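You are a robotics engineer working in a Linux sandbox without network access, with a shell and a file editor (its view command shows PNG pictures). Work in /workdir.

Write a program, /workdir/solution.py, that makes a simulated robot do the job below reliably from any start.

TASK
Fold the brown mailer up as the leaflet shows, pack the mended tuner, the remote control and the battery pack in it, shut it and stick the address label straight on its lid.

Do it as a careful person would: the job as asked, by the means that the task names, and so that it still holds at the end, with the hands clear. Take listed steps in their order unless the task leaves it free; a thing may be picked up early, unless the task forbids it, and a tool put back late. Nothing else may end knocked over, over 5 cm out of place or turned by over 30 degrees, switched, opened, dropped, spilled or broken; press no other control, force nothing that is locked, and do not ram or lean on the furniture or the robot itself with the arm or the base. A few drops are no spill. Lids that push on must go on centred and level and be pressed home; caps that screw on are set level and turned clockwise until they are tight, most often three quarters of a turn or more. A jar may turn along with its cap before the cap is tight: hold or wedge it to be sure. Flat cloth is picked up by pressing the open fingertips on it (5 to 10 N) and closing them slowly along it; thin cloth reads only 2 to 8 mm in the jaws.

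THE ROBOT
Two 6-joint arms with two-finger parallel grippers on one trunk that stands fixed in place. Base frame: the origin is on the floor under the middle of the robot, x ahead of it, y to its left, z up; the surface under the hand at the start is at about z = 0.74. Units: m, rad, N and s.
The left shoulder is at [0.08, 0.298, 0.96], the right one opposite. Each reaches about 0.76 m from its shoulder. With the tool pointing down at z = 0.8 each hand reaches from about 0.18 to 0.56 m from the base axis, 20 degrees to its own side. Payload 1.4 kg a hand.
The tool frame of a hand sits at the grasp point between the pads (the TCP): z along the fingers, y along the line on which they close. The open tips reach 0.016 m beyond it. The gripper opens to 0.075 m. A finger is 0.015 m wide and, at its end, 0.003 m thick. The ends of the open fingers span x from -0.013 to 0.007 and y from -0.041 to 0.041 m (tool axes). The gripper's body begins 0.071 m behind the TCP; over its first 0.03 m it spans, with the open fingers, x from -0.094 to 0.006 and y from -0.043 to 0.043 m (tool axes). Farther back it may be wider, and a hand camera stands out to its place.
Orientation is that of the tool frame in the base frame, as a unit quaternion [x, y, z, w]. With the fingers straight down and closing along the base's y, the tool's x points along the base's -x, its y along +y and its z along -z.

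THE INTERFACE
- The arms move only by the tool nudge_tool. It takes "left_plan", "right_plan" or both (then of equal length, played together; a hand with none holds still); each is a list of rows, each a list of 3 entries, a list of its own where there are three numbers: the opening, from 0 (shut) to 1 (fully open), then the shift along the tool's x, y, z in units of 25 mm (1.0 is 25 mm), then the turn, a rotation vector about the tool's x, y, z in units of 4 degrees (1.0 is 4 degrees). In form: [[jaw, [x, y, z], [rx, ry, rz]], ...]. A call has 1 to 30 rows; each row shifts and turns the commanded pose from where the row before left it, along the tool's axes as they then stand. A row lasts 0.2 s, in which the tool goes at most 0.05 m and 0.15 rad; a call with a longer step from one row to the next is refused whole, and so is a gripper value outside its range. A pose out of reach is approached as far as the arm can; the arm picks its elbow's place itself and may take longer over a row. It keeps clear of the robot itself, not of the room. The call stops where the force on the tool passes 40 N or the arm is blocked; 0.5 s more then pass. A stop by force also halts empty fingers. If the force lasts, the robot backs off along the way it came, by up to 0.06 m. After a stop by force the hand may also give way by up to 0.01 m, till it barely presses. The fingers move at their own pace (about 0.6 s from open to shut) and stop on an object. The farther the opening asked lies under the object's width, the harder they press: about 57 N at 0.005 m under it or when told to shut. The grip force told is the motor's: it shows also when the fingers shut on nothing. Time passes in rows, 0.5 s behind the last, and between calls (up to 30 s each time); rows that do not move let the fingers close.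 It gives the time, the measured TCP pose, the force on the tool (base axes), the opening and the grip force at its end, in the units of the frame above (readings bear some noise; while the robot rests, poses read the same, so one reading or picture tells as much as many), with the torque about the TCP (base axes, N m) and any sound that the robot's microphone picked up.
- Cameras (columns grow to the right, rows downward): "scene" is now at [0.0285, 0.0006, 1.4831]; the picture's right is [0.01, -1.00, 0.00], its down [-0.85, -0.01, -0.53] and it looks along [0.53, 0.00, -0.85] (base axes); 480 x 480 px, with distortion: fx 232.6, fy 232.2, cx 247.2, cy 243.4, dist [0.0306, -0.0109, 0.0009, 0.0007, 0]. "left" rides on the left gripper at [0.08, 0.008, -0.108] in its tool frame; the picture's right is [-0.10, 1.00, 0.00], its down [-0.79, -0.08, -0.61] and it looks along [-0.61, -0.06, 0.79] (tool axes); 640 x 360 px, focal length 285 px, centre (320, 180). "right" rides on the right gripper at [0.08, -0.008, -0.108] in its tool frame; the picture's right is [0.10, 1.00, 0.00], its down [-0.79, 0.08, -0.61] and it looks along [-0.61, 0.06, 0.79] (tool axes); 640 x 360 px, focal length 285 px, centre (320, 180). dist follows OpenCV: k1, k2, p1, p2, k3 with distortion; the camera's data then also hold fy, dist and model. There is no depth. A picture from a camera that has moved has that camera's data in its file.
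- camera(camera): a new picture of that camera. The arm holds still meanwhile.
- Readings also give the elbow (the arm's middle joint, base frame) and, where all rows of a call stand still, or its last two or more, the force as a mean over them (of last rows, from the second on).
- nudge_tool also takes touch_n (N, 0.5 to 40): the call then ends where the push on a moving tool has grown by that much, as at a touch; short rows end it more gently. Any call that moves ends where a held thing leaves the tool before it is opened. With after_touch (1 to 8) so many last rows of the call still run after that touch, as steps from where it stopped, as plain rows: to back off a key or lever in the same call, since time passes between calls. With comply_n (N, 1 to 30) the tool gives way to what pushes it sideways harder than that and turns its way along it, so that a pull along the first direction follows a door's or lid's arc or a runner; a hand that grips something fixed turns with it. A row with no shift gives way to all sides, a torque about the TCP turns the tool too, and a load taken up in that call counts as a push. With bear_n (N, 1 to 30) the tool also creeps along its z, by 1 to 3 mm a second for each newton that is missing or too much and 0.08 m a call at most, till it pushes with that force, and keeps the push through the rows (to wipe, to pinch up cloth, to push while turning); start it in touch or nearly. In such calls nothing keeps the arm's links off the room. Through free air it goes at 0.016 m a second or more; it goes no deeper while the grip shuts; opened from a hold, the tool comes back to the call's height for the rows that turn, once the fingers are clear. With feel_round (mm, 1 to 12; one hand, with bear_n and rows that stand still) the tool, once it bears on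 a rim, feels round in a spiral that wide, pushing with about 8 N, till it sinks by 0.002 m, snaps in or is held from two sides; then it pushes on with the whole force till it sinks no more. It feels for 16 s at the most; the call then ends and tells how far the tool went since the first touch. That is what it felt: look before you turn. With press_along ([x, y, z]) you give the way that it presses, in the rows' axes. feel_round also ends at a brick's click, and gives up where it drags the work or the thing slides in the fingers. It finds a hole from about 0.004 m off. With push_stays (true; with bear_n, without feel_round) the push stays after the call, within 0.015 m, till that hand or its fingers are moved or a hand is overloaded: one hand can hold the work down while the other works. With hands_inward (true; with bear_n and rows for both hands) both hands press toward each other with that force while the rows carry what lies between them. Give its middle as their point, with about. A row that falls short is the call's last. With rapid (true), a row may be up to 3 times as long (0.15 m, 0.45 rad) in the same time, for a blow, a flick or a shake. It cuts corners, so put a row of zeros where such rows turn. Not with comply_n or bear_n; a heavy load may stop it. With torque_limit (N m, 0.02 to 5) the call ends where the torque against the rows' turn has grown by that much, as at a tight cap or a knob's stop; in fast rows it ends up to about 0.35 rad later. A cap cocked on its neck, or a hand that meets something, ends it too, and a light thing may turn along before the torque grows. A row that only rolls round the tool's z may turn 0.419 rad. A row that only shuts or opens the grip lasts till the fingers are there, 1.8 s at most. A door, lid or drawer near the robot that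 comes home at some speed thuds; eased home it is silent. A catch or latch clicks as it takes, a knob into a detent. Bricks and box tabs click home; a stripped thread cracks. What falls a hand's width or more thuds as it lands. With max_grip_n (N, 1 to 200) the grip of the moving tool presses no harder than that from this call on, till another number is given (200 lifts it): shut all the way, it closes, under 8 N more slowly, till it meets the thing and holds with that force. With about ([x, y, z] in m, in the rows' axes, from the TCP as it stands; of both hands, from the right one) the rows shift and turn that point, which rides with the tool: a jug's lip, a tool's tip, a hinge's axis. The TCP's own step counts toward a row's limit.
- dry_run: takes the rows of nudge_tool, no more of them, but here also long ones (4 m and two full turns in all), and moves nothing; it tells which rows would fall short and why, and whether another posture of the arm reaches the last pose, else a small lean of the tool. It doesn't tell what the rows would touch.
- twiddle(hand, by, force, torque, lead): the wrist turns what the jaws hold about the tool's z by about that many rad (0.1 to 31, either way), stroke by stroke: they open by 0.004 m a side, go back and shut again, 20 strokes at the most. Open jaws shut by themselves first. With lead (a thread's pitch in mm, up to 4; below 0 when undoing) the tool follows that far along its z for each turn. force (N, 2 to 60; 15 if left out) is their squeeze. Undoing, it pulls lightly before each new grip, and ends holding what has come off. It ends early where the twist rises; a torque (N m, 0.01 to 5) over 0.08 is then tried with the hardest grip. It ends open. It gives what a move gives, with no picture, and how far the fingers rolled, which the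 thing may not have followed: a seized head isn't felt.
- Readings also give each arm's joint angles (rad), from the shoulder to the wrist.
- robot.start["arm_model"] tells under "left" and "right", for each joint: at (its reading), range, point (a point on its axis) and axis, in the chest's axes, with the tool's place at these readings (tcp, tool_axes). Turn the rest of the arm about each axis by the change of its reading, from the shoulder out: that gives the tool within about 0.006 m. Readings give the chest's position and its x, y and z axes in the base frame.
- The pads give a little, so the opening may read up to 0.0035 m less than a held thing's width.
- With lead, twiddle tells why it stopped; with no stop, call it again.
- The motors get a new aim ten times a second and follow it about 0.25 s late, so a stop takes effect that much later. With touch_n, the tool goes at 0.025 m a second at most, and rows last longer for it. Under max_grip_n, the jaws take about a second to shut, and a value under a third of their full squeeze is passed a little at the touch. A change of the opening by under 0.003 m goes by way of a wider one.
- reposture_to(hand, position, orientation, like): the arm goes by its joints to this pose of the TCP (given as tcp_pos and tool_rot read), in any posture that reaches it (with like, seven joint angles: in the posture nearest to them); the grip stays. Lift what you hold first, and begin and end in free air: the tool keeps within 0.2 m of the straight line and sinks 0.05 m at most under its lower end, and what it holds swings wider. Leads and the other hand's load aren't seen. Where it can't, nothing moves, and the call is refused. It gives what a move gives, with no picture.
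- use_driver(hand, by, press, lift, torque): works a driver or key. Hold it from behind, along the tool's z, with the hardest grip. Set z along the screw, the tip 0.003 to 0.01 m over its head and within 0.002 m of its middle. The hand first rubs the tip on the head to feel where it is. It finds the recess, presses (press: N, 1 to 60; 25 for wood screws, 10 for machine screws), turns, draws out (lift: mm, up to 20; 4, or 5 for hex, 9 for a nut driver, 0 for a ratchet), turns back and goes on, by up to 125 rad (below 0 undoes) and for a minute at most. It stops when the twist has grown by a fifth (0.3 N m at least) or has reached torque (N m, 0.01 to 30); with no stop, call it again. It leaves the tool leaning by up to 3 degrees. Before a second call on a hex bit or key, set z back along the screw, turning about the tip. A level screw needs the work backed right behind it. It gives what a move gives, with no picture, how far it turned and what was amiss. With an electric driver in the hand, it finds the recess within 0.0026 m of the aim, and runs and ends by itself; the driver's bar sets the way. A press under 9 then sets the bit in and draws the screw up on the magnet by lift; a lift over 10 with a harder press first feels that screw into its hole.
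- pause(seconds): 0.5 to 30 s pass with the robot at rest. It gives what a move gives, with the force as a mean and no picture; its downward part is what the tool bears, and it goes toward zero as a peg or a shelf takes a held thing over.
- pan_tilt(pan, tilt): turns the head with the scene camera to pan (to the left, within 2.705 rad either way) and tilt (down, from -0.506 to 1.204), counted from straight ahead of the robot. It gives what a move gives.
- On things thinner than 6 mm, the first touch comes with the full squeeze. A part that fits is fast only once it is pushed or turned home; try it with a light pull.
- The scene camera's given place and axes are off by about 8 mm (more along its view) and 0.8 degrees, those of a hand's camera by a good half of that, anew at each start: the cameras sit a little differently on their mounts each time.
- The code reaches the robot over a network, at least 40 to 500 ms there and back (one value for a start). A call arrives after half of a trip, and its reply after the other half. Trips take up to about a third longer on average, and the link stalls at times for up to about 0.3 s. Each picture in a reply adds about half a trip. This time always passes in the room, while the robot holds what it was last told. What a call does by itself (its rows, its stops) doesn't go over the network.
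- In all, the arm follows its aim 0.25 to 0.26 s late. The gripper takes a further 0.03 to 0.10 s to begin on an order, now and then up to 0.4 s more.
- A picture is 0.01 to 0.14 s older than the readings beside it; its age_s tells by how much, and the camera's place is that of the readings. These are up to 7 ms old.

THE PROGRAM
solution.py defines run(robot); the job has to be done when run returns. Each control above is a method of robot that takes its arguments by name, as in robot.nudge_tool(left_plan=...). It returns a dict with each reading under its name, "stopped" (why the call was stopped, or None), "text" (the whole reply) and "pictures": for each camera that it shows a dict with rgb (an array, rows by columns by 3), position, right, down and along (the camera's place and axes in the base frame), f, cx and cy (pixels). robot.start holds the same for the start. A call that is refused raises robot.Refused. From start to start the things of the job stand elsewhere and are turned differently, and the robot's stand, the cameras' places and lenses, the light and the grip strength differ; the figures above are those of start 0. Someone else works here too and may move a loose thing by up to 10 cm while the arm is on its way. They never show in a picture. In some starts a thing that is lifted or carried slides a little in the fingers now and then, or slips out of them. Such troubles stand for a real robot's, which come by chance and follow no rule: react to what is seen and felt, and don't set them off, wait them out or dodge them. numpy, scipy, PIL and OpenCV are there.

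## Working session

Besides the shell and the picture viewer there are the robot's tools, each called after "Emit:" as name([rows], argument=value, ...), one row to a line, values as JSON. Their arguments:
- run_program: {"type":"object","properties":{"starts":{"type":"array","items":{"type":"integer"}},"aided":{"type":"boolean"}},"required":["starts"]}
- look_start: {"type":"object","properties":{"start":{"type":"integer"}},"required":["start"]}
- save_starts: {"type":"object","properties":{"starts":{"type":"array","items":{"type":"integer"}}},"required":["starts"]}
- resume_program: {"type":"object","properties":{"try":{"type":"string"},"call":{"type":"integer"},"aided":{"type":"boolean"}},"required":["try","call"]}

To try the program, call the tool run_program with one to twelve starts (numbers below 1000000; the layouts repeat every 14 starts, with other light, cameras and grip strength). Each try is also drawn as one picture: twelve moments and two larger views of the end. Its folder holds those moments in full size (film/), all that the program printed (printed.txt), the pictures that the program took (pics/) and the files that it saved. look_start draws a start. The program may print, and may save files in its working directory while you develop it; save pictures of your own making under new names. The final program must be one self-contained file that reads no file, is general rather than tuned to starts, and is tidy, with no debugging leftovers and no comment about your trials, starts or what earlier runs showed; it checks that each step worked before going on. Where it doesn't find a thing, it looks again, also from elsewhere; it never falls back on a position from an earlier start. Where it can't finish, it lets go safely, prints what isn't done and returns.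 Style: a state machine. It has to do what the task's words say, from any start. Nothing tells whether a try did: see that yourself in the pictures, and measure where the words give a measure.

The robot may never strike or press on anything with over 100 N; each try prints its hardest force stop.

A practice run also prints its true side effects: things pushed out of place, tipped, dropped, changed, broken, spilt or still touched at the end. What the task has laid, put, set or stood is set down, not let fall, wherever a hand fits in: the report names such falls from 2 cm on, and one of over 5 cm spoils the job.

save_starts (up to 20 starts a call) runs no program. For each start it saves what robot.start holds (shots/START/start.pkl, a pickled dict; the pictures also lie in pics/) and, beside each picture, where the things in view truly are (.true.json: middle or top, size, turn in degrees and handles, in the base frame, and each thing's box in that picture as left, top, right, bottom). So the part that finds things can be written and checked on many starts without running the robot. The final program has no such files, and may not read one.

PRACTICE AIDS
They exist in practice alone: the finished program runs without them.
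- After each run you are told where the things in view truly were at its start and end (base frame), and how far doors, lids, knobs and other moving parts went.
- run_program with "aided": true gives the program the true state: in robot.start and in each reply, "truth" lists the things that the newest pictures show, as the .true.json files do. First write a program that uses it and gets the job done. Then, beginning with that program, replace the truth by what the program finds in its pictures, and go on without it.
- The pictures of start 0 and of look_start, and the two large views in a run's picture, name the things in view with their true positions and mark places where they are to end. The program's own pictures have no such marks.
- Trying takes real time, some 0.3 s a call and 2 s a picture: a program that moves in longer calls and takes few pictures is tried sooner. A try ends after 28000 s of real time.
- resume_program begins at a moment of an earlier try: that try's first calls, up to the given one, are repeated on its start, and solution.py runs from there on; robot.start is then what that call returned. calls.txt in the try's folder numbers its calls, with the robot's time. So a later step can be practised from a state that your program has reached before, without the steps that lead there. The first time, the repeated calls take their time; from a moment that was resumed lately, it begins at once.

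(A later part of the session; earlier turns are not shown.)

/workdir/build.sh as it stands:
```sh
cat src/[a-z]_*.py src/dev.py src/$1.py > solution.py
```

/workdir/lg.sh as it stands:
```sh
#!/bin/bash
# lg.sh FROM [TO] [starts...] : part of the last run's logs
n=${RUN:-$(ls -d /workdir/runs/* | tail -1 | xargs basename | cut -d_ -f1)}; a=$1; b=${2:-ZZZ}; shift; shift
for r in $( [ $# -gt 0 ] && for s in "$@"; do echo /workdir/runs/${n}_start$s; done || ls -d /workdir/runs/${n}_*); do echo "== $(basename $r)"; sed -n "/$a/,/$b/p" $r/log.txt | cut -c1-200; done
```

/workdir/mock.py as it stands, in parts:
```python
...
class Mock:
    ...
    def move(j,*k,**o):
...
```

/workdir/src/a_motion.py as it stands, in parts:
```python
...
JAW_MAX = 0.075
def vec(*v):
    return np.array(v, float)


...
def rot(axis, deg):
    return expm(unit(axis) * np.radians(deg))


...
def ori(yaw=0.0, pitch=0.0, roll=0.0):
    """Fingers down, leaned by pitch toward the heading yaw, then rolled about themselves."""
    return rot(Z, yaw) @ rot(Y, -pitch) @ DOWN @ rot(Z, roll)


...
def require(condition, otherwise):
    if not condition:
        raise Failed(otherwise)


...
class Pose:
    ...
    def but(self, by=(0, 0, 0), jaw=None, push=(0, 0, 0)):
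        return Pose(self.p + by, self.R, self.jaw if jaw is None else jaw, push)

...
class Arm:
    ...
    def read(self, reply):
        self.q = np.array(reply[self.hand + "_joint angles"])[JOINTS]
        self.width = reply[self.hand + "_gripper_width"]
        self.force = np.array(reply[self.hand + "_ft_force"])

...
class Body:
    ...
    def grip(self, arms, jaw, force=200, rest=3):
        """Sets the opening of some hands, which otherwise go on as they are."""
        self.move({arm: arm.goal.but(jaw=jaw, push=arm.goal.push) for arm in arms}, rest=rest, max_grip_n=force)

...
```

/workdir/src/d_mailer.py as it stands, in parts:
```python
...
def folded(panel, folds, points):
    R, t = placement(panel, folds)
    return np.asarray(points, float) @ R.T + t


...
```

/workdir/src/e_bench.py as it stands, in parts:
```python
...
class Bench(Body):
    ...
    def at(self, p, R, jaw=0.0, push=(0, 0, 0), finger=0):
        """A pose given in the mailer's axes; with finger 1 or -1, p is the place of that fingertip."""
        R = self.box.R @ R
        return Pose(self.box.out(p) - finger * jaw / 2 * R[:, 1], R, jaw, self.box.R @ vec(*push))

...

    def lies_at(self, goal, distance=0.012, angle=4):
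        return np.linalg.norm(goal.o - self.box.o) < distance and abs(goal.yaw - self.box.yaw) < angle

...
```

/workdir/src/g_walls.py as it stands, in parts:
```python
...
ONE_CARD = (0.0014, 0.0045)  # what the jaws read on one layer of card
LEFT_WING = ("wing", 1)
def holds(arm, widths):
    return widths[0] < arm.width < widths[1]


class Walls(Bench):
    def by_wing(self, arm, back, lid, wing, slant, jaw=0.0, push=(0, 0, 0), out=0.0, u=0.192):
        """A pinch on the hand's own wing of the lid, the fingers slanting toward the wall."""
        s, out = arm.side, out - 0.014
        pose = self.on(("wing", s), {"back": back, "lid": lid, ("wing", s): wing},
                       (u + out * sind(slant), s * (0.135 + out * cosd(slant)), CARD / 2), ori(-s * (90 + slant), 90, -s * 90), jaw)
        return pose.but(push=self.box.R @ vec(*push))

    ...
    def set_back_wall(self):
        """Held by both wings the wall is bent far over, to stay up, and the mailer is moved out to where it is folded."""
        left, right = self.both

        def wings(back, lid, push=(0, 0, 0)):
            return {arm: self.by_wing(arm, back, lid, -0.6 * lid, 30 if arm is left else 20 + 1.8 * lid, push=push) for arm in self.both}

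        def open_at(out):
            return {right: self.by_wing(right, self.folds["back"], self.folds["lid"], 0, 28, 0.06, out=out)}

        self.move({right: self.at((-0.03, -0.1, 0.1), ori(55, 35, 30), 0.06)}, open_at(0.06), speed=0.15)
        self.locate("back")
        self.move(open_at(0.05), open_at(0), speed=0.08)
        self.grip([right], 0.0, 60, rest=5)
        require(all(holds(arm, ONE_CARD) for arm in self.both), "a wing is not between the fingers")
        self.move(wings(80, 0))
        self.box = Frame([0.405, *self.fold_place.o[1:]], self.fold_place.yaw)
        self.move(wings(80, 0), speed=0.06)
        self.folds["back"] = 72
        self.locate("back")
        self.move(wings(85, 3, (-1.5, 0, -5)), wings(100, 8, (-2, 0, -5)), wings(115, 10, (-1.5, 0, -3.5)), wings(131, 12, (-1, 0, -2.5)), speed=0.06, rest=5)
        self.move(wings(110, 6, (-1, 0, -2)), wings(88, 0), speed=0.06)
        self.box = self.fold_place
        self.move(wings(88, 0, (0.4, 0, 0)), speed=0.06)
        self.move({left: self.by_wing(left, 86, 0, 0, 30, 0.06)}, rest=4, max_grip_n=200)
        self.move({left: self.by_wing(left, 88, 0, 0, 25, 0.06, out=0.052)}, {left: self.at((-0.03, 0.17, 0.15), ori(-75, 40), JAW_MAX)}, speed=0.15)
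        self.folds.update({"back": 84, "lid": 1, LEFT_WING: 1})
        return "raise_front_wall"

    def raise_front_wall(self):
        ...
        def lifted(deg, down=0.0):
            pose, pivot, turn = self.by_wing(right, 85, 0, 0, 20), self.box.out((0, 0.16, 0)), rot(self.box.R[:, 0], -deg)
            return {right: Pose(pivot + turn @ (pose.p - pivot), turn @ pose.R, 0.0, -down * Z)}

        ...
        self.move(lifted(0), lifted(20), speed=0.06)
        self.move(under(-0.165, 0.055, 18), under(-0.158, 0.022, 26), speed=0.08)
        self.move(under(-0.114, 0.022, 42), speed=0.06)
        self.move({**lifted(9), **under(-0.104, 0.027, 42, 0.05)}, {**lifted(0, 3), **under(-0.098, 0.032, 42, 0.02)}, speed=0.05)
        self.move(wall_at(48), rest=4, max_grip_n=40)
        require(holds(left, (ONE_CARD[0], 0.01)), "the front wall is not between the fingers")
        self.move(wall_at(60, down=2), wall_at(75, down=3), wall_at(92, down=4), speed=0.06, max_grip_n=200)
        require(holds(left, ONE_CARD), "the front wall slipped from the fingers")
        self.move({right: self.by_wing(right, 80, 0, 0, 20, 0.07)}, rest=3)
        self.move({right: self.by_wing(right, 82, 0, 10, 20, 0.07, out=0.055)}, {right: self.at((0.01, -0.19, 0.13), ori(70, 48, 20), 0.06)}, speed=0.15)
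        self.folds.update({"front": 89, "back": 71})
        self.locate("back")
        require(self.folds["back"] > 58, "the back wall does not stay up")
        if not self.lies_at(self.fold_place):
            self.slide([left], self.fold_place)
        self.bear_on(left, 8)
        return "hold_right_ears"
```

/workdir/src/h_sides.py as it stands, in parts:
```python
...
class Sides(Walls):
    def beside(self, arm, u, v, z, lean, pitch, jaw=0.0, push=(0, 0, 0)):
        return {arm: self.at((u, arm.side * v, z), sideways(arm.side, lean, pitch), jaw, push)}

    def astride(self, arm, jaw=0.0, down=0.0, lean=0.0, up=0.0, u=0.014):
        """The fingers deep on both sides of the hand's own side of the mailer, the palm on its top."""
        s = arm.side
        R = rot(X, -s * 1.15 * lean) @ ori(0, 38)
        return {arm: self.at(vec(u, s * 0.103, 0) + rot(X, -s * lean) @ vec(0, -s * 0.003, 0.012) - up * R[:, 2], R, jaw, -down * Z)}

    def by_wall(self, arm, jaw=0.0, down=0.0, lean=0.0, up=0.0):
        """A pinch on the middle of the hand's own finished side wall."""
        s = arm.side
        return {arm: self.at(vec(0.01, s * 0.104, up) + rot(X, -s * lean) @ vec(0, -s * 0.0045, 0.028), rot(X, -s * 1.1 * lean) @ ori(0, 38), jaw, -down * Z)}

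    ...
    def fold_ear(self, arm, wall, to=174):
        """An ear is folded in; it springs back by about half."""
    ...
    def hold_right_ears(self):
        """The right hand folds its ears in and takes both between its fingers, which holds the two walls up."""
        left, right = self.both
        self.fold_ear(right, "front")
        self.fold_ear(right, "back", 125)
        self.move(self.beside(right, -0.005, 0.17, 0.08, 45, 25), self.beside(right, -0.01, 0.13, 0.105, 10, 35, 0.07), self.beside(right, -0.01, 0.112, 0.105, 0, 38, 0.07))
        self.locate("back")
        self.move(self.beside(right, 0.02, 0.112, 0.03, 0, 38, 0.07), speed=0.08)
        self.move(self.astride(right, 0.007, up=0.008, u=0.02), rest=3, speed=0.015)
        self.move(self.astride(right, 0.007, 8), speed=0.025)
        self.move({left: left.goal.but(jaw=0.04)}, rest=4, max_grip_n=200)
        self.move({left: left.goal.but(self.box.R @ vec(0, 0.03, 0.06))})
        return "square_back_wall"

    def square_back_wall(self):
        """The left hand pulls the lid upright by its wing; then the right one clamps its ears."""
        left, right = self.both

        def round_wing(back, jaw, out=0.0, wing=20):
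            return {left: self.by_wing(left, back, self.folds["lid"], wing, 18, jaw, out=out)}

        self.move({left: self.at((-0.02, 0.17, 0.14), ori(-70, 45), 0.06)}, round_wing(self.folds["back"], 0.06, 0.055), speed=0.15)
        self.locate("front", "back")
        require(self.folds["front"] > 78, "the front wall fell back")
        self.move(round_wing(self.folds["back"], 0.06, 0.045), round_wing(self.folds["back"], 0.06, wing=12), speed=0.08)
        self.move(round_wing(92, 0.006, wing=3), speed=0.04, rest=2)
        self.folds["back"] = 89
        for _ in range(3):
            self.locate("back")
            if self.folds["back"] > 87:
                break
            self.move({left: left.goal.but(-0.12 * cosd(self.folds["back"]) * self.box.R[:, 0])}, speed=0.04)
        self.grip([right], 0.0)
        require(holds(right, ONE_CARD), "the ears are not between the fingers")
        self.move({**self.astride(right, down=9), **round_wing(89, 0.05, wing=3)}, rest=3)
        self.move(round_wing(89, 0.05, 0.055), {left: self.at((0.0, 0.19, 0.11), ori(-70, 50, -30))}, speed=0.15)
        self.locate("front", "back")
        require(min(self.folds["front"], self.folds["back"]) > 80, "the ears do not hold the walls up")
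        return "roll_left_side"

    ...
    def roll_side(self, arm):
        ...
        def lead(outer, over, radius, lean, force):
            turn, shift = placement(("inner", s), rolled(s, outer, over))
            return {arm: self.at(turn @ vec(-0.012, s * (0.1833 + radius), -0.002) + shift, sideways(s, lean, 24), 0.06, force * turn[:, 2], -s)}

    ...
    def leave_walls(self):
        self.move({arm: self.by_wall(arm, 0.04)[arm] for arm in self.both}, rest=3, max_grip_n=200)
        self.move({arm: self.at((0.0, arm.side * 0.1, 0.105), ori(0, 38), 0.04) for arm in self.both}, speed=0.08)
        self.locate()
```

```bash
cd /workdir && python3 - <<'E'
s=open('src/g_walls.py').read()
s=s.replace('''        def wings(back, lid, push=(0, 0, 0)):
            return {arm: self.by_wing(arm, back, lid, -0.6 * lid, 30 if arm is left else 20 + 1.8 * lid, push=push) for arm in self.both}
''','''        def wings(back, lid, push=(0, 0, 0)):
            return {left: self.by_wing(left, back, lid, min(lid, 0), 30, push=push), right: self.by_wing(right, back, lid, 0, 0.27 * back, push=push)}
''')
s=s.replace('''        self.move(wings(85, 3, (-1.5, 0, -5)), wings(100, 8, (-2, 0, -5)), wings(115, 10, (-1.5, 0, -3.5)), wings(131, 12, (-1, 0, -2.5)), speed=0.06, rest=5)
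        self.move(wings(110, 6, (-1, 0, -2)), wings(88, 0), speed=0.06)
        self.box = self.fold_place
        self.move(wings(88, 0, (0.4, 0, 0)), speed=0.06)
        self.move({left: self.by_wing(left, 86, 0, 0, 30, 0.06)}, rest=4, max_grip_n=200)
        self.move({left: self.by_wing(left, 88, 0, 0, 25, 0.06, out=0.052)}, {left: self.at((-0.03, 0.17, 0.15), ori(-75, 40), JAW_MAX)}, speed=0.15)
        self.folds.update({"back": 84, "lid": 1, LEFT_WING: 1})
''','''        self.move(wings(85, 3, (-1.5, 0, -5)), wings(100, 8, (-2, 0, -5)), wings(118, 6, (-1.5, 0, -3.5)), wings(132, 0, (-1, 0, -3)), speed=0.06, rest=3)
        self.move(wings(130, -26, (-1, 0, -4)), speed=0.05, rest=3)
        self.move(wings(110, -10, (-1, 0, -2)), wings(88, -6), speed=0.06)
        self.box = self.fold_place
        self.move(wings(88, -6, (0.4, 0, 0)), speed=0.06)
        self.move({left: self.by_wing(left, 86, -7, 0, 30, 0.06)}, rest=4, max_grip_n=200)
        self.move({left: self.by_wing(left, 88, -7, 0, 25, 0.06, out=0.052)}, {left: self.at((-0.03, 0.17, 0.15), ori(-75, 40), JAW_MAX)}, speed=0.15)
        self.folds.update({"back": 84, "lid": -7, LEFT_WING: -3})
''')
s=s.replace("self.by_wing(right, 85, 0, 0, 20)","self.by_wing(right, 87, -6, 0, 20)").replace("self.by_wing(right, 80, 0, 0, 20, 0.07)","self.by_wing(right, 80, -6, 0, 20, 0.07)").replace("self.by_wing(right, 82, 0, 10, 20, 0.07, out","self.by_wing(right, 82, -6, 10, 20, 0.07, out")
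s=s.replace("to stay up, and the mailer is moved out to where it is folded.","to stay up, and the lid a little back, out of the sides' way.")
open('src/g_walls.py','w').write(s)
s=open('src/h_sides.py').read()
s=s.replace('self.fold_ear(right, "back", 125)','self.fold_ear(right, "back", 142)')
s=s.replace('''        self.move(self.beside(right, 0.02, 0.112, 0.03, 0, 38, 0.07), speed=0.08)
        self.move(self.astride(right, 0.007, up=0.008, u=0.02), rest=3, speed=0.015)
        self.move(self.astride(right, 0.007, 8), speed=0.025)
''','''        self.move(self.beside(right, 0.012, 0.106, 0.028, 0, 38, JAW_MAX), speed=0.08)
        self.move(self.astride(right, JAW_MAX), self.astride(right, JAW_MAX, 8), speed=0.025)
''')
s=s.replace('''def astride(self, arm, jaw=0.0, down=0.0, lean=0.0, up=0.0, u=0.014):''','''def astride(self, arm, jaw=0.0, down=0.0, lean=0.0, up=0.0, u=0.018):''')
s=s.replace('''        self.grip([right], 0.0)
        require(holds(right, ONE_CARD), "the ears''','''        self.grip([right], 0.0, 20)
        self.grip([right], 0.0)
        require(holds(right, ONE_CARD), "the ears''')
s=s.replace('''        self.move({arm: self.by_wall(arm, 0.04)[arm] for arm in self.both}, rest=3, max_grip_n=200)
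        self.move({arm: self.at((0.0, arm.side * 0.1, 0.105), ori(0, 38), 0.04) for arm in self.both}, speed=0.08)
''','''        self.let_go(self.both, 0.04)
        self.move({arm: arm.goal.but(self.box.R @ vec(-0.015, 0, 0.09)) for arm in self.both}, speed=0.08)
''')
s=s.replace("vec(-0.012, s * (0.1833 + radius), -0.002)","vec(-0.016, s * (0.1833 + radius), -0.002)")
s=s.replace("self.move(round_wing(92, 0.006, wing=3)","self.move(round_wing(92, 0.006, wing=0)")
open('src/h_sides.py','w').write(s)
s=open('src/e_bench.py').read()
s=s.replace('''    def lies_at(self''','''    def let_go(self, arms, jaw):
        """Hands ease off where they are and open."""
        self.move({arm: arm.now for arm in arms}, lead=0)
        self.move({arm: arm.goal.but(jaw=jaw) for arm in arms}, rest=3, lead=0, max_grip_n=200)

    def lies_at(self''')
open('src/e_bench.py','w').write(s)
E
bash build.sh exp60 && (python3 mock.py 9 > /tmp/m9.txt 2>&1 & python3 mock.py 12 > /tmp/m12.txt 2>&1; wait; cat /tmp/m9.txt /tmp/m12.txt)
```

```text
time 326 calls 132
#46 raise_back_wall+9 <- miss left 4 [ -14   29  104   59   32 -112]; miss left 4 [ -14   29  104   59   32 -112]
#47 raise_back_wall+11 <- miss left 3 [ -13   38   91   73   33 -112]
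#61 set_back_wall+21 <- miss left 28 [  -8   24  109   53   43 -112]
#62 set_back_wall+22 <- miss left 23 [ -13   48   74   82   33 -110]
#63 set_back_wall+24 <- miss left 6 [ -12   54   63   82   32 -105]
#64 set_back_wall+25 <- miss left 3 [-12  55  61  82  31 -99]
#65 set_back_wall+26 <- miss left 10 [-13   9 116  48  51 -79]
#70 raise_front_wall+16 <- miss right 13 [ 28  62  24  63  43 -46]
#73 raise_front_wall+19 <- miss left 2 [ 28  22 169 -64  78 -64]; miss right 10 [ 18  63  51  45  21 -59]
#74 raise_front_wall+20 <- miss left 5 [ 27  22 169 -62  78 -65]
#76 raise_front_wall+24 <- miss right 2 [ 17  77  24  62  20 -56]
#116 square_back_wall+11 <- miss left 2 [ -15   53   71   82   21 -112]
time 327 calls 132
#93 fold_ear+7 <- room 1 cam feeder r 7/9
```

Emit:
run_program(starts=[0,5,9,12,10], aided=true)

```text
start 0: the program ran to its end; ended at 245 s after 173 calls; force stops 0; side effects: parcel right side is still touched; parcel right front ear is still touched; picture: runs/082_start0/film.png
truly, at the start (base frame, m): brown mailer middle [0.385, 0.107, 0.741], turned -63.0 degrees; mended tuner middle [0.776, 0.331, 0.749], turned -32.0 degrees; brown mailer inside top [0.389, 0.109, 0.743], turned -63.0 degrees; remote control middle [0.377, 0.381, 0.748], turned -113.0 degrees; battery pack middle [0.595, 0.393, 0.748], turned 91.0 degrees; address label middle [0.394, -0.341, 0.815], turned -92.0 degrees; brown mailer left wall top middle [0.304, 0.268, 0.741], turned to 0.0 degrees (shut 90.0, open 0.0); brown mailer left inner wall middle [0.286, 0.303, 0.741], turned to 0.0 degrees (shut 90.0, open 0.0); brown mailer left outer wall middle [0.322, 0.232, 0.741], turned to 0.0 degrees (shut 90.0, open 0.0); brown mailer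 front wall middle [0.296, 0.062, 0.741], turned to 0.0 degrees (shut 90.0, open 0.0); brown mailer left front ear middle [0.239, 0.177, 0.741], turned to -0.0 degrees (shut 90.0, open 0.0); brown mailer right front ear middle [0.355, -0.052, 0.741], turned to -0.0 degrees (shut 90.0, open 0.0); brown mailer left back ear middle [0.416, 0.267, 0.741], turned to 0.0 degrees (shut 90.0, open 0.0); brown mailer right outer wall middle [0.449, -0.018, 0.741], turned to -0.0 degrees (shut 90.0, open 0.0); brown mailer right wall top middle [0.467, -0.053, 0.741], turned to 0.0 degrees (shut 90.0, open 0.0); brown mailer back wall middle [0.475, 0.153, 0.741], turned to -0.0 degrees (shut 90.0, open 0.0)
truly, at the end (base frame, m): brown mailer middle [0.437, 0.017, 0.741], turned -89.0 degrees; mended tuner middle [0.776, 0.331, 0.749], turned -32.0 degrees; brown mailer inside top [0.441, 0.017, 0.743], turned -89.0 degrees; remote control middle [0.377, 0.381, 0.748], turned -113.0 degrees; battery pack middle [0.595, 0.393, 0.748], turned 91.0 degrees; address label middle [0.394, -0.341, 0.815], turned -92.0 degrees; brown mailer right outer wall middle [0.44, -0.123, 0.741], turned to -0.0 degrees (shut 90.0, open 0.0); brown mailer right back ear middle [0.498, -0.092, 0.786], turned to 69.4 degrees (shut 90.0, open 0.0); brown mailer right front ear middle [0.386, -0.084, 0.786], turned to 90.7 degrees (shut 90.0, open 0.0); brown mailer left lid wing middle [0.574, 0.139, 0.854], turned to -2.7 degrees (shut 90.0, open 0.0); brown mailer right wall top middle [0.441, -0.163, 0.742], turned to 0.9 degrees (shut 90.0, open 0.0); brown mailer right inner wall middle [0.442, -0.202, 0.742], turned to 0.5 degrees (shut 90.0, open 0.0); brown mailer left back ear middle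 [0.517, 0.147, 0.771], turned to -1.3 degrees (shut 90.0, open 0.0); brown mailer back wall middle [0.52, 0.018, 0.773], turned to 59.2 degrees (shut 90.0, open 0.0); brown mailer front wall middle [0.357, 0.015, 0.774], turned to 64.0 degrees (shut 90.0, open 0.0); brown mailer right lid wing middle [0.578, -0.1, 0.855], turned to 0.7 degrees (shut 90.0, open 0.0)
truly, parts that move: brown mailer left wall top turns from 90 (shut) to 0 (open) degrees: 0 at the start, 0 to 1 on the way, 0.8 at the end; brown mailer left inner wall turns from 90 (shut) to 0 (open) degrees: 0 at the start, 0 to 0.9 on the way, 0.9 at the end; brown mailer left outer wall turns from 90 (shut) to 0 (open) degrees: 0 at the start, 0 to 2 on the way, -0 at the end; brown mailer front wall turns from 90 (shut) to 0 (open) degrees: 0 at the start, 0 to 90.9 on the way, 64 at the end; brown mailer left front ear turns from 90 (shut) to 0 (open) degrees: -0 at the start, -0 to 1.9 on the way, 1 at the end; brown mailer right front ear turns from 90 (shut) to 0 (open) degrees: -0 at the start, -0 to 172 on the way, 90.7 at the end; brown mailer left back ear turns from 90 (shut) to 0 (open) degrees: 0 at the start, -1.6 to 0.1 on the way, -1.3 at the end; brown mailer right outer wall turns from 90 (shut) to 0 (open) degrees: -0 at the start, -0 to 2.3 on the way, -0 at the end

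start 5: the program ran to its end; ended at 234 s after 161 calls; force stops 0; side effects: parcel is still touched; parcel right side is still touched; parcel right front ear is still touched; picture: runs/082_start5/film.png
truly, at the start (base frame, m): brown mailer middle [0.38, 0.066, 0.742], turned -75.0 degrees; mended tuner middle [0.548, 0.339, 0.749], turned -13.0 degrees; brown mailer inside top [0.384, 0.067, 0.743], turned -75.0 degrees; remote control middle [0.345, 0.345, 0.748], turned -88.0 degrees; battery pack middle [0.688, 0.307, 0.748], turned -116.0 degrees; address label middle [0.344, -0.385, 0.815], turned -93.0 degrees; brown mailer left inner wall middle [0.323, 0.277, 0.742], turned to -0.0 degrees (shut 90.0, open 0.0); brown mailer left wall top middle [0.334, 0.239, 0.742], turned to -0.0 degrees (shut 90.0, open 0.0); brown mailer left outer wall middle [0.344, 0.201, 0.742], turned to 0.1 degrees (shut 90.0, open 0.0); brown mailer left back ear middle [0.443, 0.216, 0.742], turned to 0.0 degrees (shut 90.0, open 0.0); brown mailer right front ear middle [0.318, -0.085, 0.742], turned to 0.0 degrees (shut 90.0, open 0.0); brown mailer front wall middle [0.283, 0.039, 0.741], turned to 0.0 degrees (shut 90.0, open 0.0); brown mailer left front ear middle [0.251, 0.164, 0.741], turned to -0.0 degrees (shut 90.0, open 0.0); brown mailer right outer wall middle [0.417, -0.07, 0.742], turned to 0.0 degrees (shut 90.0, open 0.0); brown mailer left lid wing middle [0.542, 0.233, 0.741], turned to 0.0 degrees (shut 90.0, open 0.0); brown mailer right wall top middle [0.427, -0.108, 0.742], turned to -0.0 degrees (shut 90.0, open 0.0)
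truly, at the end (base frame, m): brown mailer middle [0.442, -0.028, 0.741], turned -89.0 degrees; mended tuner middle [0.548, 0.339, 0.749], turned -13.0 degrees; brown mailer inside top [0.446, -0.028, 0.743], turned -89.0 degrees; remote control middle [0.345, 0.345, 0.748], turned -88.0 degrees; battery pack middle [0.688, 0.307, 0.748], turned -116.0 degrees; address label middle [0.344, -0.385, 0.815], turned -93.0 degrees; brown mailer right outer wall middle [0.446, -0.168, 0.741], turned to -0.0 degrees (shut 90.0, open 0.0); brown mailer right front ear middle [0.394, -0.128, 0.785], turned to 91.7 degrees (shut 90.0, open 0.0); brown mailer right back ear middle [0.503, -0.137, 0.785], turned to 69.0 degrees (shut 90.0, open 0.0); brown mailer left lid wing middle [0.574, 0.095, 0.858], turned to -2.9 degrees (shut 90.0, open 0.0); brown mailer right wall top middle [0.446, -0.207, 0.742], turned to 0.9 degrees (shut 90.0, open 0.0); brown mailer right inner wall middle [0.447, -0.247, 0.743], turned to 0.5 degrees (shut 90.0, open 0.0); brown mailer left back ear middle [0.521, 0.103, 0.772], turned to -1.3 degrees (shut 90.0, open 0.0); brown mailer back wall middle [0.524, -0.026, 0.773], turned to 60.7 degrees (shut 90.0, open 0.0); brown mailer front wall middle [0.364, -0.029, 0.775], turned to 67.2 degrees (shut 90.0, open 0.0); brown mailer right lid wing middle [0.578, -0.144, 0.859], turned to 1.3 degrees (shut 90.0, open 0.0)
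truly, parts that move: brown mailer left inner wall turns from 90 (shut) to 0 (open) degrees: -0 at the start, -0 to 1 on the way, 1 at the end; brown mailer left wall top turns from 90 (shut) to 0 (open) degrees: -0 at the start, -0 to 1 on the way, 1 at the end; brown mailer left outer wall turns from 90 (shut) to 0 (open) degrees: 0.1 at the start, -0 to 2 on the way, 0 at the end; brown mailer left back ear turns from 90 (shut) to 0 (open) degrees: 0 at the start, -1.4 to 0.1 on the way, -1.3 at the end; brown mailer right front ear turns from 90 (shut) to 0 (open) degrees: 0 at the start, 0 to 172 on the way, 91.7 at the end; brown mailer front wall turns from 90 (shut) to 0 (open) degrees: 0 at the start, 0 to 91.1 on the way, 67.2 at the end; brown mailer left front ear turns from 90 (shut) to 0 (open) degrees: -0 at the start, -0 to 2.4 on the way, 1.1 at the end; brown mailer right outer wall turns from 90 (shut) to 0 (open) degrees: 0 at the start, -0.1 to 2.3 on the way, -0 at the end

start 9: the program ran to its end; ended at 234 s after 145 calls; force stops 0; side effects: parcel is still touched; parcel right front ear is still touched; picture: runs/082_start9/film.png
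truly, at the start (base frame, m): brown mailer middle [0.355, 0.123, 0.741], turned -97.0 degrees; mended tuner middle [0.639, 0.32, 0.749], turned -2.0 degrees; brown mailer inside top [0.359, 0.123, 0.743], turned -97.0 degrees; remote control middle [0.324, 0.42, 0.748], turned -74.0 degrees; battery pack middle [0.601, 0.416, 0.748], turned -97.0 degrees; address label middle [0.317, -0.223, 0.815], turned -112.0 degrees; brown mailer right front ear middle [0.24, 0.008, 0.741], turned to -0.0 degrees (shut 90.0, open 0.0); brown mailer right outer wall middle [0.337, -0.016, 0.741], turned to 0.0 degrees (shut 90.0, open 0.0); brown mailer left inner wall middle [0.383, 0.341, 0.741], turned to 0.0 degrees (shut 90.0, open 0.0); brown mailer right wall top middle [0.332, -0.055, 0.741], turned to 0.0 degrees (shut 90.0, open 0.0); brown mailer left wall top middle [0.378, 0.302, 0.741], turned to 0.0 degrees (shut 90.0, open 0.0); brown mailer right inner wall middle [0.327, -0.094, 0.741], turned to 0.0 degrees (shut 90.0, open 0.0); brown mailer left front ear middle [0.273, 0.264, 0.741], turned to -0.0 degrees (shut 90.0, open 0.0); brown mailer left outer wall middle [0.373, 0.262, 0.741], turned to -0.0 degrees (shut 90.0, open 0.0); brown mailer front wall middle [0.255, 0.136, 0.741], turned to 0.0 degrees (shut 90.0, open 0.0); brown mailer right back ear middle [0.437, -0.017, 0.741], turned to 0.0 degrees (shut 90.0, open 0.0)
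truly, at the end (base frame, m): brown mailer middle [0.438, 0.131, 0.741], turned -79.0 degrees; mended tuner middle [0.639, 0.32, 0.749], turned -2.0 degrees; brown mailer inside top [0.442, 0.132, 0.743], turned -79.0 degrees; remote control middle [0.324, 0.42, 0.748], turned -74.0 degrees; battery pack middle [0.601, 0.416, 0.748], turned -97.0 degrees; address label middle [0.317, -0.223, 0.815], turned -112.0 degrees; brown mailer right outer wall middle [0.464, -0.006, 0.742], turned to 0.1 degrees (shut 90.0, open 0.0); brown mailer right front ear middle [0.406, 0.025, 0.785], turned to 92.4 degrees (shut 90.0, open 0.0); brown mailer right back ear middle [0.52, 0.034, 0.786], turned to 68.7 degrees (shut 90.0, open 0.0); brown mailer left lid wing middle [0.559, 0.275, 0.85], turned to -1.7 degrees (shut 90.0, open 0.0); brown mailer right wall top middle [0.471, -0.045, 0.742], turned to 0.1 degrees (shut 90.0, open 0.0); brown mailer right inner wall middle [0.478, -0.084, 0.742], turned to -0.0 degrees (shut 90.0, open 0.0); brown mailer left back ear middle [0.498, 0.274, 0.769], turned to -1.4 degrees (shut 90.0, open 0.0); brown mailer front wall middle [0.361, 0.117, 0.775], turned to 67.3 degrees (shut 90.0, open 0.0); brown mailer back wall middle [0.522, 0.147, 0.771], turned to 53.5 degrees (shut 90.0, open 0.0); brown mailer right lid wing middle [0.601, 0.04, 0.851], turned to 1.3 degrees (shut 90.0, open 0.0)
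truly, parts that move: brown mailer right front ear turns from 90 (shut) to 0 (open) degrees: -0 at the start, -0 to 172 on the way, 92.4 at the end; brown mailer right outer wall turns from 90 (shut) to 0 (open) degrees: 0 at the start, -0.1 to 2 on the way, 0.1 at the end; brown mailer left inner wall turns from 90 (shut) to 0 (open) degrees: 0 at the start, 0 to 0 on the way, -0 at the end; brown mailer right wall top turns from 90 (shut) to 0 (open) degrees: 0 at the start, 0 to 0.1 on the way, 0.1 at the end; brown mailer left wall top turns from 90 (shut) to 0 (open) degrees: 0 at the start, 0 to 1.1 on the way, 1 at the end; brown mailer right inner wall turns from 90 (shut) to 0 (open) degrees: 0 at the start, 0 to 0 on the way, -0 at the end; brown mailer left front ear turns from 90 (shut) to 0 (open) degrees: -0 at the start, -0 to 1.3 on the way, 1.1 at the end; brown mailer left outer wall turns from 90 (shut) to 0 (open) degrees: -0 at the start, -0 to 2 on the way, 0 at the end

start 12: the program ran to its end; ended at 241 s after 160 calls; force stops 0; side effects: parcel is still touched; parcel right front ear is still touched; picture: runs/082_start12/film.png
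truly, at the start (base frame, m): brown mailer middle [0.362, -0.005, 0.741], turned -93.0 degrees; mended tuner middle [0.496, 0.295, 0.749], turned -1.0 degrees; brown mailer inside top [0.366, -0.006, 0.743], turned -93.0 degrees; remote control middle [0.332, 0.303, 0.748], turned -89.0 degrees; battery pack middle [0.663, 0.245, 0.748], turned -66.0 degrees; address label middle [0.358, -0.433, 0.815], turned -68.0 degrees; brown mailer left inner wall middle [0.374, 0.213, 0.741], turned to 0.0 degrees (shut 90.0, open 0.0); brown mailer left wall top middle [0.372, 0.174, 0.741], turned to 0.0 degrees (shut 90.0, open 0.0); brown mailer right outer wall middle [0.354, -0.145, 0.741], turned to 0.0 degrees (shut 90.0, open 0.0); brown mailer right front ear middle [0.256, -0.129, 0.741], turned to -0.0 degrees (shut 90.0, open 0.0); brown mailer left outer wall middle [0.37, 0.134, 0.741], turned to 0.0 degrees (shut 90.0, open 0.0); brown mailer right wall top middle [0.352, -0.185, 0.741], turned to 0.0 degrees (shut 90.0, open 0.0); brown mailer front wall middle [0.262, 0.0, 0.741], turned to 0.0 degrees (shut 90.0, open 0.0); brown mailer left front ear middle [0.27, 0.129, 0.741], turned to -0.0 degrees (shut 90.0, open 0.0); brown mailer right inner wall middle [0.35, -0.224, 0.741], turned to 0.0 degrees (shut 90.0, open 0.0); brown mailer right back ear middle [0.454, -0.14, 0.741], turned to 0.0 degrees (shut 90.0, open 0.0)
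truly, at the end (base frame, m): brown mailer middle [0.442, -0.039, 0.741], turned -88.0 degrees; mended tuner middle [0.496, 0.295, 0.749], turned -1.0 degrees; brown mailer inside top [0.446, -0.039, 0.743], turned -88.0 degrees; remote control middle [0.332, 0.303, 0.748], turned -89.0 degrees; battery pack middle [0.663, 0.245, 0.748], turned -66.0 degrees; address label middle [0.358, -0.433, 0.815], turned -68.0 degrees; brown mailer right outer wall middle [0.447, -0.179, 0.741], turned to 0.0 degrees (shut 90.0, open 0.0); brown mailer right front ear middle [0.395, -0.14, 0.785], turned to 92.2 degrees (shut 90.0, open 0.0); brown mailer right back ear middle [0.503, -0.147, 0.785], turned to 69.8 degrees (shut 90.0, open 0.0); brown mailer left lid wing middle [0.574, 0.085, 0.856], turned to -3.8 degrees (shut 90.0, open 0.0); brown mailer right wall top middle [0.449, -0.219, 0.742], turned to 0.9 degrees (shut 90.0, open 0.0); brown mailer right inner wall middle [0.45, -0.258, 0.742], turned to 0.4 degrees (shut 90.0, open 0.0); brown mailer left back ear middle [0.519, 0.093, 0.772], turned to -1.3 degrees (shut 90.0, open 0.0); brown mailer back wall middle [0.524, -0.036, 0.774], turned to 60.8 degrees (shut 90.0, open 0.0); brown mailer front wall middle [0.364, -0.042, 0.775], turned to 67.9 degrees (shut 90.0, open 0.0); brown mailer right lid wing middle [0.581, -0.153, 0.857], turned to 0.6 degrees (shut 90.0, open 0.0)
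truly, parts that move: brown mailer left inner wall turns from 90 (shut) to 0 (open) degrees: 0 at the start, 0 to 0 on the way, 0 at the end; brown mailer left wall top turns from 90 (shut) to 0 (open) degrees: 0 at the start, 0 to 1 on the way, 1 at the end; brown mailer right outer wall turns from 90 (shut) to 0 (open) degrees: 0 at the start, -0.1 to 2.3 on the way, 0 at the end; brown mailer right front ear turns from 90 (shut) to 0 (open) degrees: -0 at the start, -0 to 172 on the way, 92.2 at the end; brown mailer left outer wall turns from 90 (shut) to 0 (open) degrees: 0 at the start, 0 to 2 on the way, 0 at the end; brown mailer right wall top turns from 90 (shut) to 0 (open) degrees: 0 at the start, 0 to 1.2 on the way, 0.9 at the end; brown mailer front wall turns from 90 (shut) to 0 (open) degrees: 0 at the start, 0 to 91.5 on the way, 67.9 at the end; brown mailer left front ear turns from 90 (shut) to 0 (open) degrees: -0 at the start, -0 to 1.7 on the way, 1.1 at the end

start 10: the program ran to its end; ended at 296 s after 159 calls; force stops 0; side effects: parcel is still touched; parcel right side is still touched; parcel right front ear is still touched; picture: runs/082_start10/film.png
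truly, at the start (base frame, m): brown mailer middle [0.368, 0.023, 0.741], turned -72.0 degrees; mended tuner middle [0.511, 0.296, 0.749], turned -34.0 degrees; brown mailer inside top [0.372, 0.024, 0.743], turned -72.0 degrees; remote control middle [0.314, 0.327, 0.748], turned 59.0 degrees; battery pack middle [0.631, 0.276, 0.748], turned -116.0 degrees; address label middle [0.297, -0.359, 0.815], turned -102.0 degrees; brown mailer right front ear middle [0.314, -0.13, 0.741], turned to -0.0 degrees (shut 90.0, open 0.0); brown mailer front wall middle [0.273, -0.008, 0.741], turned to 0.0 degrees (shut 90.0, open 0.0); folded grey t-shirt middle [0.409, 0.561, 0.769], turned -89.0 degrees; brown mailer right outer wall middle [0.412, -0.11, 0.741], turned to -0.0 degrees (shut 90.0, open 0.0); brown mailer right wall top middle [0.424, -0.148, 0.741], turned to 0.0 degrees (shut 90.0, open 0.0); folded grey t-shirt middle [0.426, 0.566, 0.749], turned -91.0 degrees; brown mailer left front ear middle [0.234, 0.115, 0.741], turned to -0.0 degrees (shut 90.0, open 0.0); brown mailer right inner wall middle [0.436, -0.186, 0.741], turned to 0.0 degrees (shut 90.0, open 0.0); brown mailer right back ear middle [0.503, -0.069, 0.741], turned to 0.0 degrees (shut 90.0, open 0.0); brown mailer back wall middle [0.464, 0.054, 0.741], turned to -0.0 degrees (shut 90.0, open 0.0)
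truly, at the end (base frame, m): brown mailer middle [0.446, 0.0, 0.741], turned -87.0 degrees; mended tuner middle [0.511, 0.296, 0.749], turned -34.0 degrees; brown mailer inside top [0.45, 0.0, 0.743], turned -87.0 degrees; remote control middle [0.314, 0.327, 0.748], turned 59.0 degrees; battery pack middle [0.631, 0.276, 0.748], turned -116.0 degrees; address label middle [0.297, -0.359, 0.815], turned -102.0 degrees; brown mailer right outer wall middle [0.452, -0.14, 0.741], turned to -0.0 degrees (shut 90.0, open 0.0); brown mailer right back ear middle [0.507, -0.107, 0.785], turned to 71.0 degrees (shut 90.0, open 0.0); brown mailer right front ear middle [0.4, -0.101, 0.785], turned to 92.9 degrees (shut 90.0, open 0.0); brown mailer left lid wing middle [0.572, 0.125, 0.859], turned to -2.8 degrees (shut 90.0, open 0.0); brown mailer right wall top middle [0.454, -0.18, 0.742], turned to 1.0 degrees (shut 90.0, open 0.0); brown mailer right inner wall middle [0.456, -0.219, 0.742], turned to 0.3 degrees (shut 90.0, open 0.0); brown mailer left back ear middle [0.52, 0.132, 0.772], turned to -1.3 degrees (shut 90.0, open 0.0); brown mailer back wall middle [0.527, 0.004, 0.774], turned to 62.1 degrees (shut 90.0, open 0.0); brown mailer front wall middle [0.368, -0.004, 0.775], turned to 67.6 degrees (shut 90.0, open 0.0); brown mailer right lid wing middle [0.582, -0.113, 0.86], turned to 0.7 degrees (shut 90.0, open 0.0)
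truly, parts that move: brown mailer right front ear turns from 90 (shut) to 0 (open) degrees: -0 at the start, -0 to 172 on the way, 92.9 at the end; brown mailer front wall turns from 90 (shut) to 0 (open) degrees: 0 at the start, 0 to 90.7 on the way, 67.6 at the end; brown mailer right outer wall turns from 90 (shut) to 0 (open) degrees: -0 at the start, -0.1 to 2.3 on the way, -0 at the end; brown mailer right wall top turns from 90 (shut) to 0 (open) degrees: 0 at the start, 0 to 1.2 on the way, 1 at the end; brown mailer left front ear turns from 90 (shut) to 0 (open) degrees: -0 at the start, -0 to 2.5 on the way, 1 at the end; brown mailer right inner wall turns from 90 (shut) to 0 (open) degrees: 0 at the start, 0 to 0.3 on the way, 0.3 at the end; brown mailer right back ear turns from 90 (shut) to 0 (open) degrees: 0 at the start, -1.7 to 136.5 on the way, 71 at the end; brown mailer back wall turns from 90 (shut) to 0 (open) degrees: -0 at the start, -0 to 93.3 on the way, 62.1 at the end
```

```bash
cd /workdir && bash lg.sh "## set_back_wall" "## hold_r" 12 9; bash lg.sh "hold_right_ears+5" "## roll_left" 12 0; grep -h "set_back_wall+2[0-2]" runs/081_start{9,12}/log.txt
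```

```text
== 082_start12
## set_back_wall call 90 t 143
#91 set_back_wall+10: (365,-44)y-1  | re(-3,-1,-4)F(-3,3,0)
#95 set_back_wall+12: (365,-44)y-1  | re(0,-3,-3)F(2,-1,-1)
#96 set_back_wall+13: (362,-42)y-2 Lid=5 | re(0,-2,-3)F(5,-3,-1)w2.2
#97 set_back_wall+15: (356,-42)y-2 t1 B=74 | le(0,2,0)F(-4,0,2)w2.2 re(-3,-5,-7)F(-3,2,1)w2.2
#98 set_back_wall+17: (385,-46)y-4 B=68 Lid=10 lw=2 rw=-2 | le(-2,3,-2)F(-2,-1,2)w2.2 re(-9,-5,-9)F(-5,1,1)w2.2
#102 set_back_wall+20: (384,-43)y-6 lbe=-2 rbe=-2 | le(-1,6,-5)F(2,4,5)w2.2 re(-6,-2,-5)F(-1,-5,6)w2.2
#103 set_back_wall+21: (387,-43)y-7 Lid=-29 lw=-22 | le(3,6,-3)F(-4,3,4)w2.2 re(-4,-2,-6)F(-3,0,3)w2.2
#104 set_back_wall+22: (383,-46)y-5 Lid=-9 lw=-5 rw=-0 | le(-2,3,0)F(-6,0,2)w2.2 re(-3,-4,-4)F(-4,3,2)w2.2
#105 set_back_wall+24: (427,-52)y-2 B=78 Lid=3 | le(0,1,-1)F(-7,1,1)w2.2 re(-1,-6,-5)F(-3,0,1)w2.2
#106 set_back_wall+25: (427,-51)y-2  | le(-3,-1,-6)F(0,-1,-1)
#107 set_back_wall+26: (427,-51)y-2  | le(2,-2,2)F(5,1,1)
## raise_front_wall call 107 t 174
#108 raise_front_wall+14: (427,-51)y-2  | le(-2,-1,0)F(1,-1,2)
#112 raise_front_wall+16: (423,-20)y-4 t16 B=76 Lid=-3 lfe=1 rfe=1 | re(-1,1,-4)F(-7,0,-2)w2.2
#113 raise_front_wall+17: (423,-20)y-4 t16  | le(-1,3,-3)F(1,1,2)
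#114 raise_front_wall+18: (429,-19)y-5 t17 B=78 Lid=-5 lo=2 | le(-6,5,-9)F(1,0,2)
#115 raise_front_wall+19: (441,-36)y-12 t8 F=7 B=93 ro=2 rw=-9 | le(-3,4,-6)F(0,1,3) re(-1,-6,-7)F(-2,2,4)w2.2
#116 raise_front_wall+20: (440,-37)y-12 t3 F=37 B=87 | le(7,-4,9)F(2,-1,4)w4.4
#117 raise_front_wall+22: (438,-39)y-11 F=85 B=85 lo=0 ro=0 | le(8,-10,6)F(-3,0,6)w3.5
#118 raise_front_wall+24: (439,-34)y-7 F=87 B=69 rw=1 | re(1,-2,-3)F(-5,2,0)
#119 raise_front_wall+25: (439,-33)y-7  | re(-1,0,-1)F(3,-2,0)
#123 slide+8: (442,-39)y2 F=89 B=65 | le(10,-5,7)F(-3,4,4)w2.6
#124 bear_on+2: (442,-39)y2  | le(9,-3,5)F(1,1,10)w2.6
#125 bear_on+3: (442,-39)y2 F=91 | le(2,0,0)F(-4,2,11)w2.6
## hold_right_ears call 125 t 200
== 082_start9
## set_back_wall call 75 t 132
#76 set_back_wall+10: (357,126)y-4  | re(-1,-1,-2)F(-4,0,0)
#80 set_back_wall+12: (356,126)y-4  | re(-3,1,-2)F(-4,-2,1)
#81 set_back_wall+13: (353,127)y-6 lw=4 rw=-1 | re(-4,1,-3)F(-5,-1,1)w2.1
   !! miss left 9 [ -11   47   77   82   33 -112]
#82 set_back_wall+15: (351,123)y-3 B=76 Lid=7 lw=1 rw=2 | le(-5,3,0)F(-4,-2,3)w2.1 re(1,-1,-6)F(-5,-1,1)w2.1
   !! miss left 9 [ -13   49   72   79   31 -100]
#83 set_back_wall+17: (387,121)y8 B=68 Lid=10 lw=-1 | le(-6,3,-4)F(7,2,0)w2.1 re(-4,1,-9)F(-8,1,-1)w2.1
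#87 set_back_wall+20: (380,120)y4 lw=4 rw=-4 | le(-3,4,-5)F(1,4,3)w2.1 re(-13,1,-4)F(-1,-5,6)w2.1
   !! miss left 26 [  -8   22  113   53   42 -112]
#88 set_back_wall+21: (384,116)y3 Lid=-25 lbe=-1 rbe=-1 lw=-11 | le(4,2,0)F(-4,6,4)w2.1 re(-4,-3,-2)F(-2,-4,5)w2.1
   !! miss left 21 [ -13   46   79   82   32 -110]
#89 set_back_wall+22: (389,119)y7 B=90 Lid=-8 lw=-6 rw=1 | le(1,1,1)F(-4,-3,3)w2.1 re(-1,-2,-6)F(-4,1,2)w2.1
   !! miss left 7 [ -12   54   62   82   31 -103]
#90 set_back_wall+24: (423,121)y7 B=74 Lid=9 lw=-2 | le(-3,1,-1)F(-5,-1,1)w2.1 re(-2,-1,-9)F(-9,0,0)w2.1
   !! miss left 4 [-12  55  61  82  30 -97]
#91 set_back_wall+25: (429,122)y6 t1 B=76 Lid=6 | le(0,1,-3)F(-6,-2,0)
   !! miss left 11 [-13  10 114  49  50 -77]
#92 set_back_wall+26: (429,122)y6 t1  | le(-2,0,-1)F(2,2,-1)
## raise_front_wall call 92 t 163
#93 raise_front_wall+14: (430,122)y6 t1  | le(-2,2,-1)F(2,-1,1)
   !! miss right 6 [ 29  61  24  67  44 -46]
#97 raise_front_wall+16: (416,141)y5 t17 Lid=2 lfe=1 rw=2 | re(-3,-2,-2)F(3,1,0)w2.1
#98 raise_front_wall+17: (417,141)y5 t17 lo=2 | le(-4,4,-2)F(0,0,1)
   !! miss left 2 [ 28  18 169 -58  76 -65]
#99 raise_front_wall+18: (426,144)y5 t17 Lid=0 | le(-9,6,-9)F(0,1,2)
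   !! miss left 4 [ 28  21 169 -60  77 -64]
   !! miss right 3 [ 18  54  68  32  22 -53]
#100 raise_front_wall+19: (445,126)y-1 t10 F=8 B=94 Lid=-1 ro=2 rw=-5 | le(1,0,-2)F(-2,1,4) re(4,-5,-8)F(-2,0,6)w2.1
   !! miss left 6 [ 27  21 169 -59  76 -65]
#101 raise_front_wall+20: (442,125)y-1 t4 F=42 B=87 lo=0 | le(13,-8,12)F(-2,-1,0)w2.7
#102 raise_front_wall+22: (438,128)y-3 F=87 B=80 Lid=2 ro=1 rw=-7 | le(9,-6,2)F(-4,-2,8)w2.9
#103 raise_front_wall+24: (441,136)y2 B=65 rw=1 | re(0,-3,-5)F(-9,1,0)
#104 raise_front_wall+25: (442,137)y2  | re(-2,0,-2)F(5,0,0)
#108 slide+8: (440,131)y11 t1 B=62 | le(9,-2,5)F(4,1,1)w2.5
#109 bear_on+2: (437,131)y11 F=89 | le(6,-1,2)F(2,2,10)w2.5
#110 bear_on+3: (437,131)y11 F=91 | le(2,0,0)F(-4,2,8)w2.5
## hold_right_ears call 110 t 191
== 082_start12
#146 hold_right_ears+5: (442,-39)y2  | re(0,-1,-3)F(-3,-3,-1)
#150 hold_right_ears+7: (442,-39)y2  | re(-1,0,-1)F(-3,0,2)
#151 hold_right_ears+8: (442,-39)y2  | re(-5,-4,-6)F(0,-1,12)
#152 hold_right_ears+9: (442,-39)y2 F=72 | le(-3,3,-3)F(2,-1,-1)
#153 hold_right_ears+10: (442,-39)y2 F=68 | le(-1,0,-2)F(-1,0,-2)
## square_back_wall call 153 t 236
#154 square_back_wall+7: (442,-39)y2 lw=-4 | le(0,1,-5)F(-7,-1,-1)
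## FAILED the front wall fell back
== 082_start0
#159 hold_right_ears+5: (436,16)y2  | re(-3,0,-3)F(-3,-2,0)
#163 hold_right_ears+7: (436,16)y2  | re(-2,-1,-4)F(-3,-2,2)
#164 hold_right_ears+8: (436,16)y2  | re(-6,-3,-7)F(1,-1,11)
#165 hold_right_ears+9: (436,16)y1 F=70 | le(-4,4,-5)F(0,0,-2)
#166 hold_right_ears+10: (437,17)y1 F=64 | le(1,-1,1)F(-1,-1,-1)
## square_back_wall call 166 t 241
#167 square_back_wall+7: (437,17)y1  | le(0,1,-5)F(-7,-2,0)
## FAILED the front wall fell back
#87 set_back_wall+20: (384,123)y4 lbe=-3 rbe=-3 lw=-1 rw=-9 | le(-4,2,-8)F(0,6,4)w2.1 re(-8,-1,-6)F(-1,-5,6)w2.1
#88 set_back_wall+21: (392,125)y6 Lid=-1 lbe=-1 rbe=-1 lw=0 rw=0 | le(4,2,0)F(-3,-2,2)w2.1 re(3,-1,-5)F(-4,1,2)w2.1
#101 set_back_wall+20: (387,-50)y-6 lbe=-4 rbe=-4 lw=-5 rw=-9 | le(-1,7,-8)F(3,6,4)w2.2 re(-6,-3,-6)F(-1,-6,6)w2.2
#102 set_back_wall+21: (393,-53)y-4 Lid=-0 lbe=-1 rbe=-1 lw=0 rw=-0 | le(3,4,-3)F(-5,0,1)w2.2 re(1,-5,-7)F(-3,3,2)w2.2
```

```bash
cd /workdir && python3 - <<'E'
s=open('src/g_walls.py').read()
s=s.replace("wings(132, 0, (-1, 0, -3)), speed=0.06, rest=3)","wings(136, 7, (-1, 0, -2.8)), speed=0.06, rest=4)").replace("0, 0.27 * back, push","0, 0.4 * (back + lid) - 14, push")
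open('src/g_walls.py','w').write(s)
s=open('src/h_sides.py').read()
a=s.index("    def astride");b=s.index("    def by_wall")
s=s[:a]+'''    def astride(self, arm, jaw=0.0, down=0.0, lean=0.0, up=0.0, u=-0.038, pitch=38):
        """The fingers deep on both sides of the hand's own side of the mailer, the palm's edge on its top."""
        s, R = arm.side, ori(0, pitch)
        tip = vec(u, -s * 0.003, 0.069) + R @ vec(-0.006, 0, 0.077 - up)
        return {arm: self.at(s * 0.103 * Y + rot(X, -s * lean) @ tip, rot(X, -s * 1.15 * lean) @ R, jaw, -down * Z)}

'''+s[b:]
s=s.replace("u=0.024","u=-0.028")
s=s.replace('''        self.move(self.beside(right, 0.012, 0.106, 0.028, 0, 38, JAW_MAX), speed=0.08)
        self.move(self.astride(right, JAW_MAX), self.astride(right, JAW_MAX, 8), speed=0.025)
''','''        self.move(self.beside(right, 0.03, 0.11, 0.036, 0, 50, 0.07), speed=0.08)
        self.move(self.beside(right, 0.032, 0.1, 0.032, 0, 50, 0.007), rest=3, speed=0.012)
        self.move(self.astride(right, 0.007, pitch=52), self.astride(right, 0.007, 6, pitch=54), speed=0.025)
''')
s=s.replace('''        self.grip([right], 0.0, 20)
''','''        self.move(self.astride(right, 0.007, 8), speed=0.025)
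''')
s=s.replace('self.fold_ear(right, "back", 142)','self.fold_ear(right, "back", 130)')
open('src/h_sides.py','w').write(s)
E
bash build.sh exp60 && (python3 mock.py 0 > /tmp/m9.txt 2>&1 & python3 mock.py 12 > /tmp/m12.txt 2>&1; wait; cat /tmp/m9.txt /tmp/m12.txt)
```

```text
time 332 calls 133
#55 set_back_wall+15 <- room -5 cam feeder r 4/4
#56 set_back_wall+17 <- room -5 cam feeder r 1/5
#60 set_back_wall+20 <- room -2 cam feeder r 19/21
#61 set_back_wall+21 <- miss left 9 [   9   33   98   54   37 -112]; room -2 cam feeder r 13/15
#62 set_back_wall+22 <- miss left 4 [  5  50  70  70  29 -92]; room 0 cam feeder r 10/10
#63 set_back_wall+24 <- room 2 cam feeder r 1/4
#70 raise_front_wall+16 <- room 5 cam feeder r 1/11
#73 raise_front_wall+19 <- room 5 cam feeder r 12/12
#76 raise_front_wall+24 <- room 8 cam feeder r 1/5
#83 fold_ear+7 <- room 5 plate feeder r 16/17
#93 fold_ear+7 <- room -4 cam feeder r 7/9
time 330 calls 133
#55 set_back_wall+15 <- room 2 cam feeder r 4/4
#56 set_back_wall+17 <- room 2 cam feeder r 1/6
#60 set_back_wall+20 <- miss right 4 [  8  20 169 -66  52 -82]
#61 set_back_wall+21 <- room 7 cam feeder r 13/15
#62 set_back_wall+22 <- room 8 cam feeder r 1/10
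#93 fold_ear+7 <- room 1 cam feeder r 7/9
```

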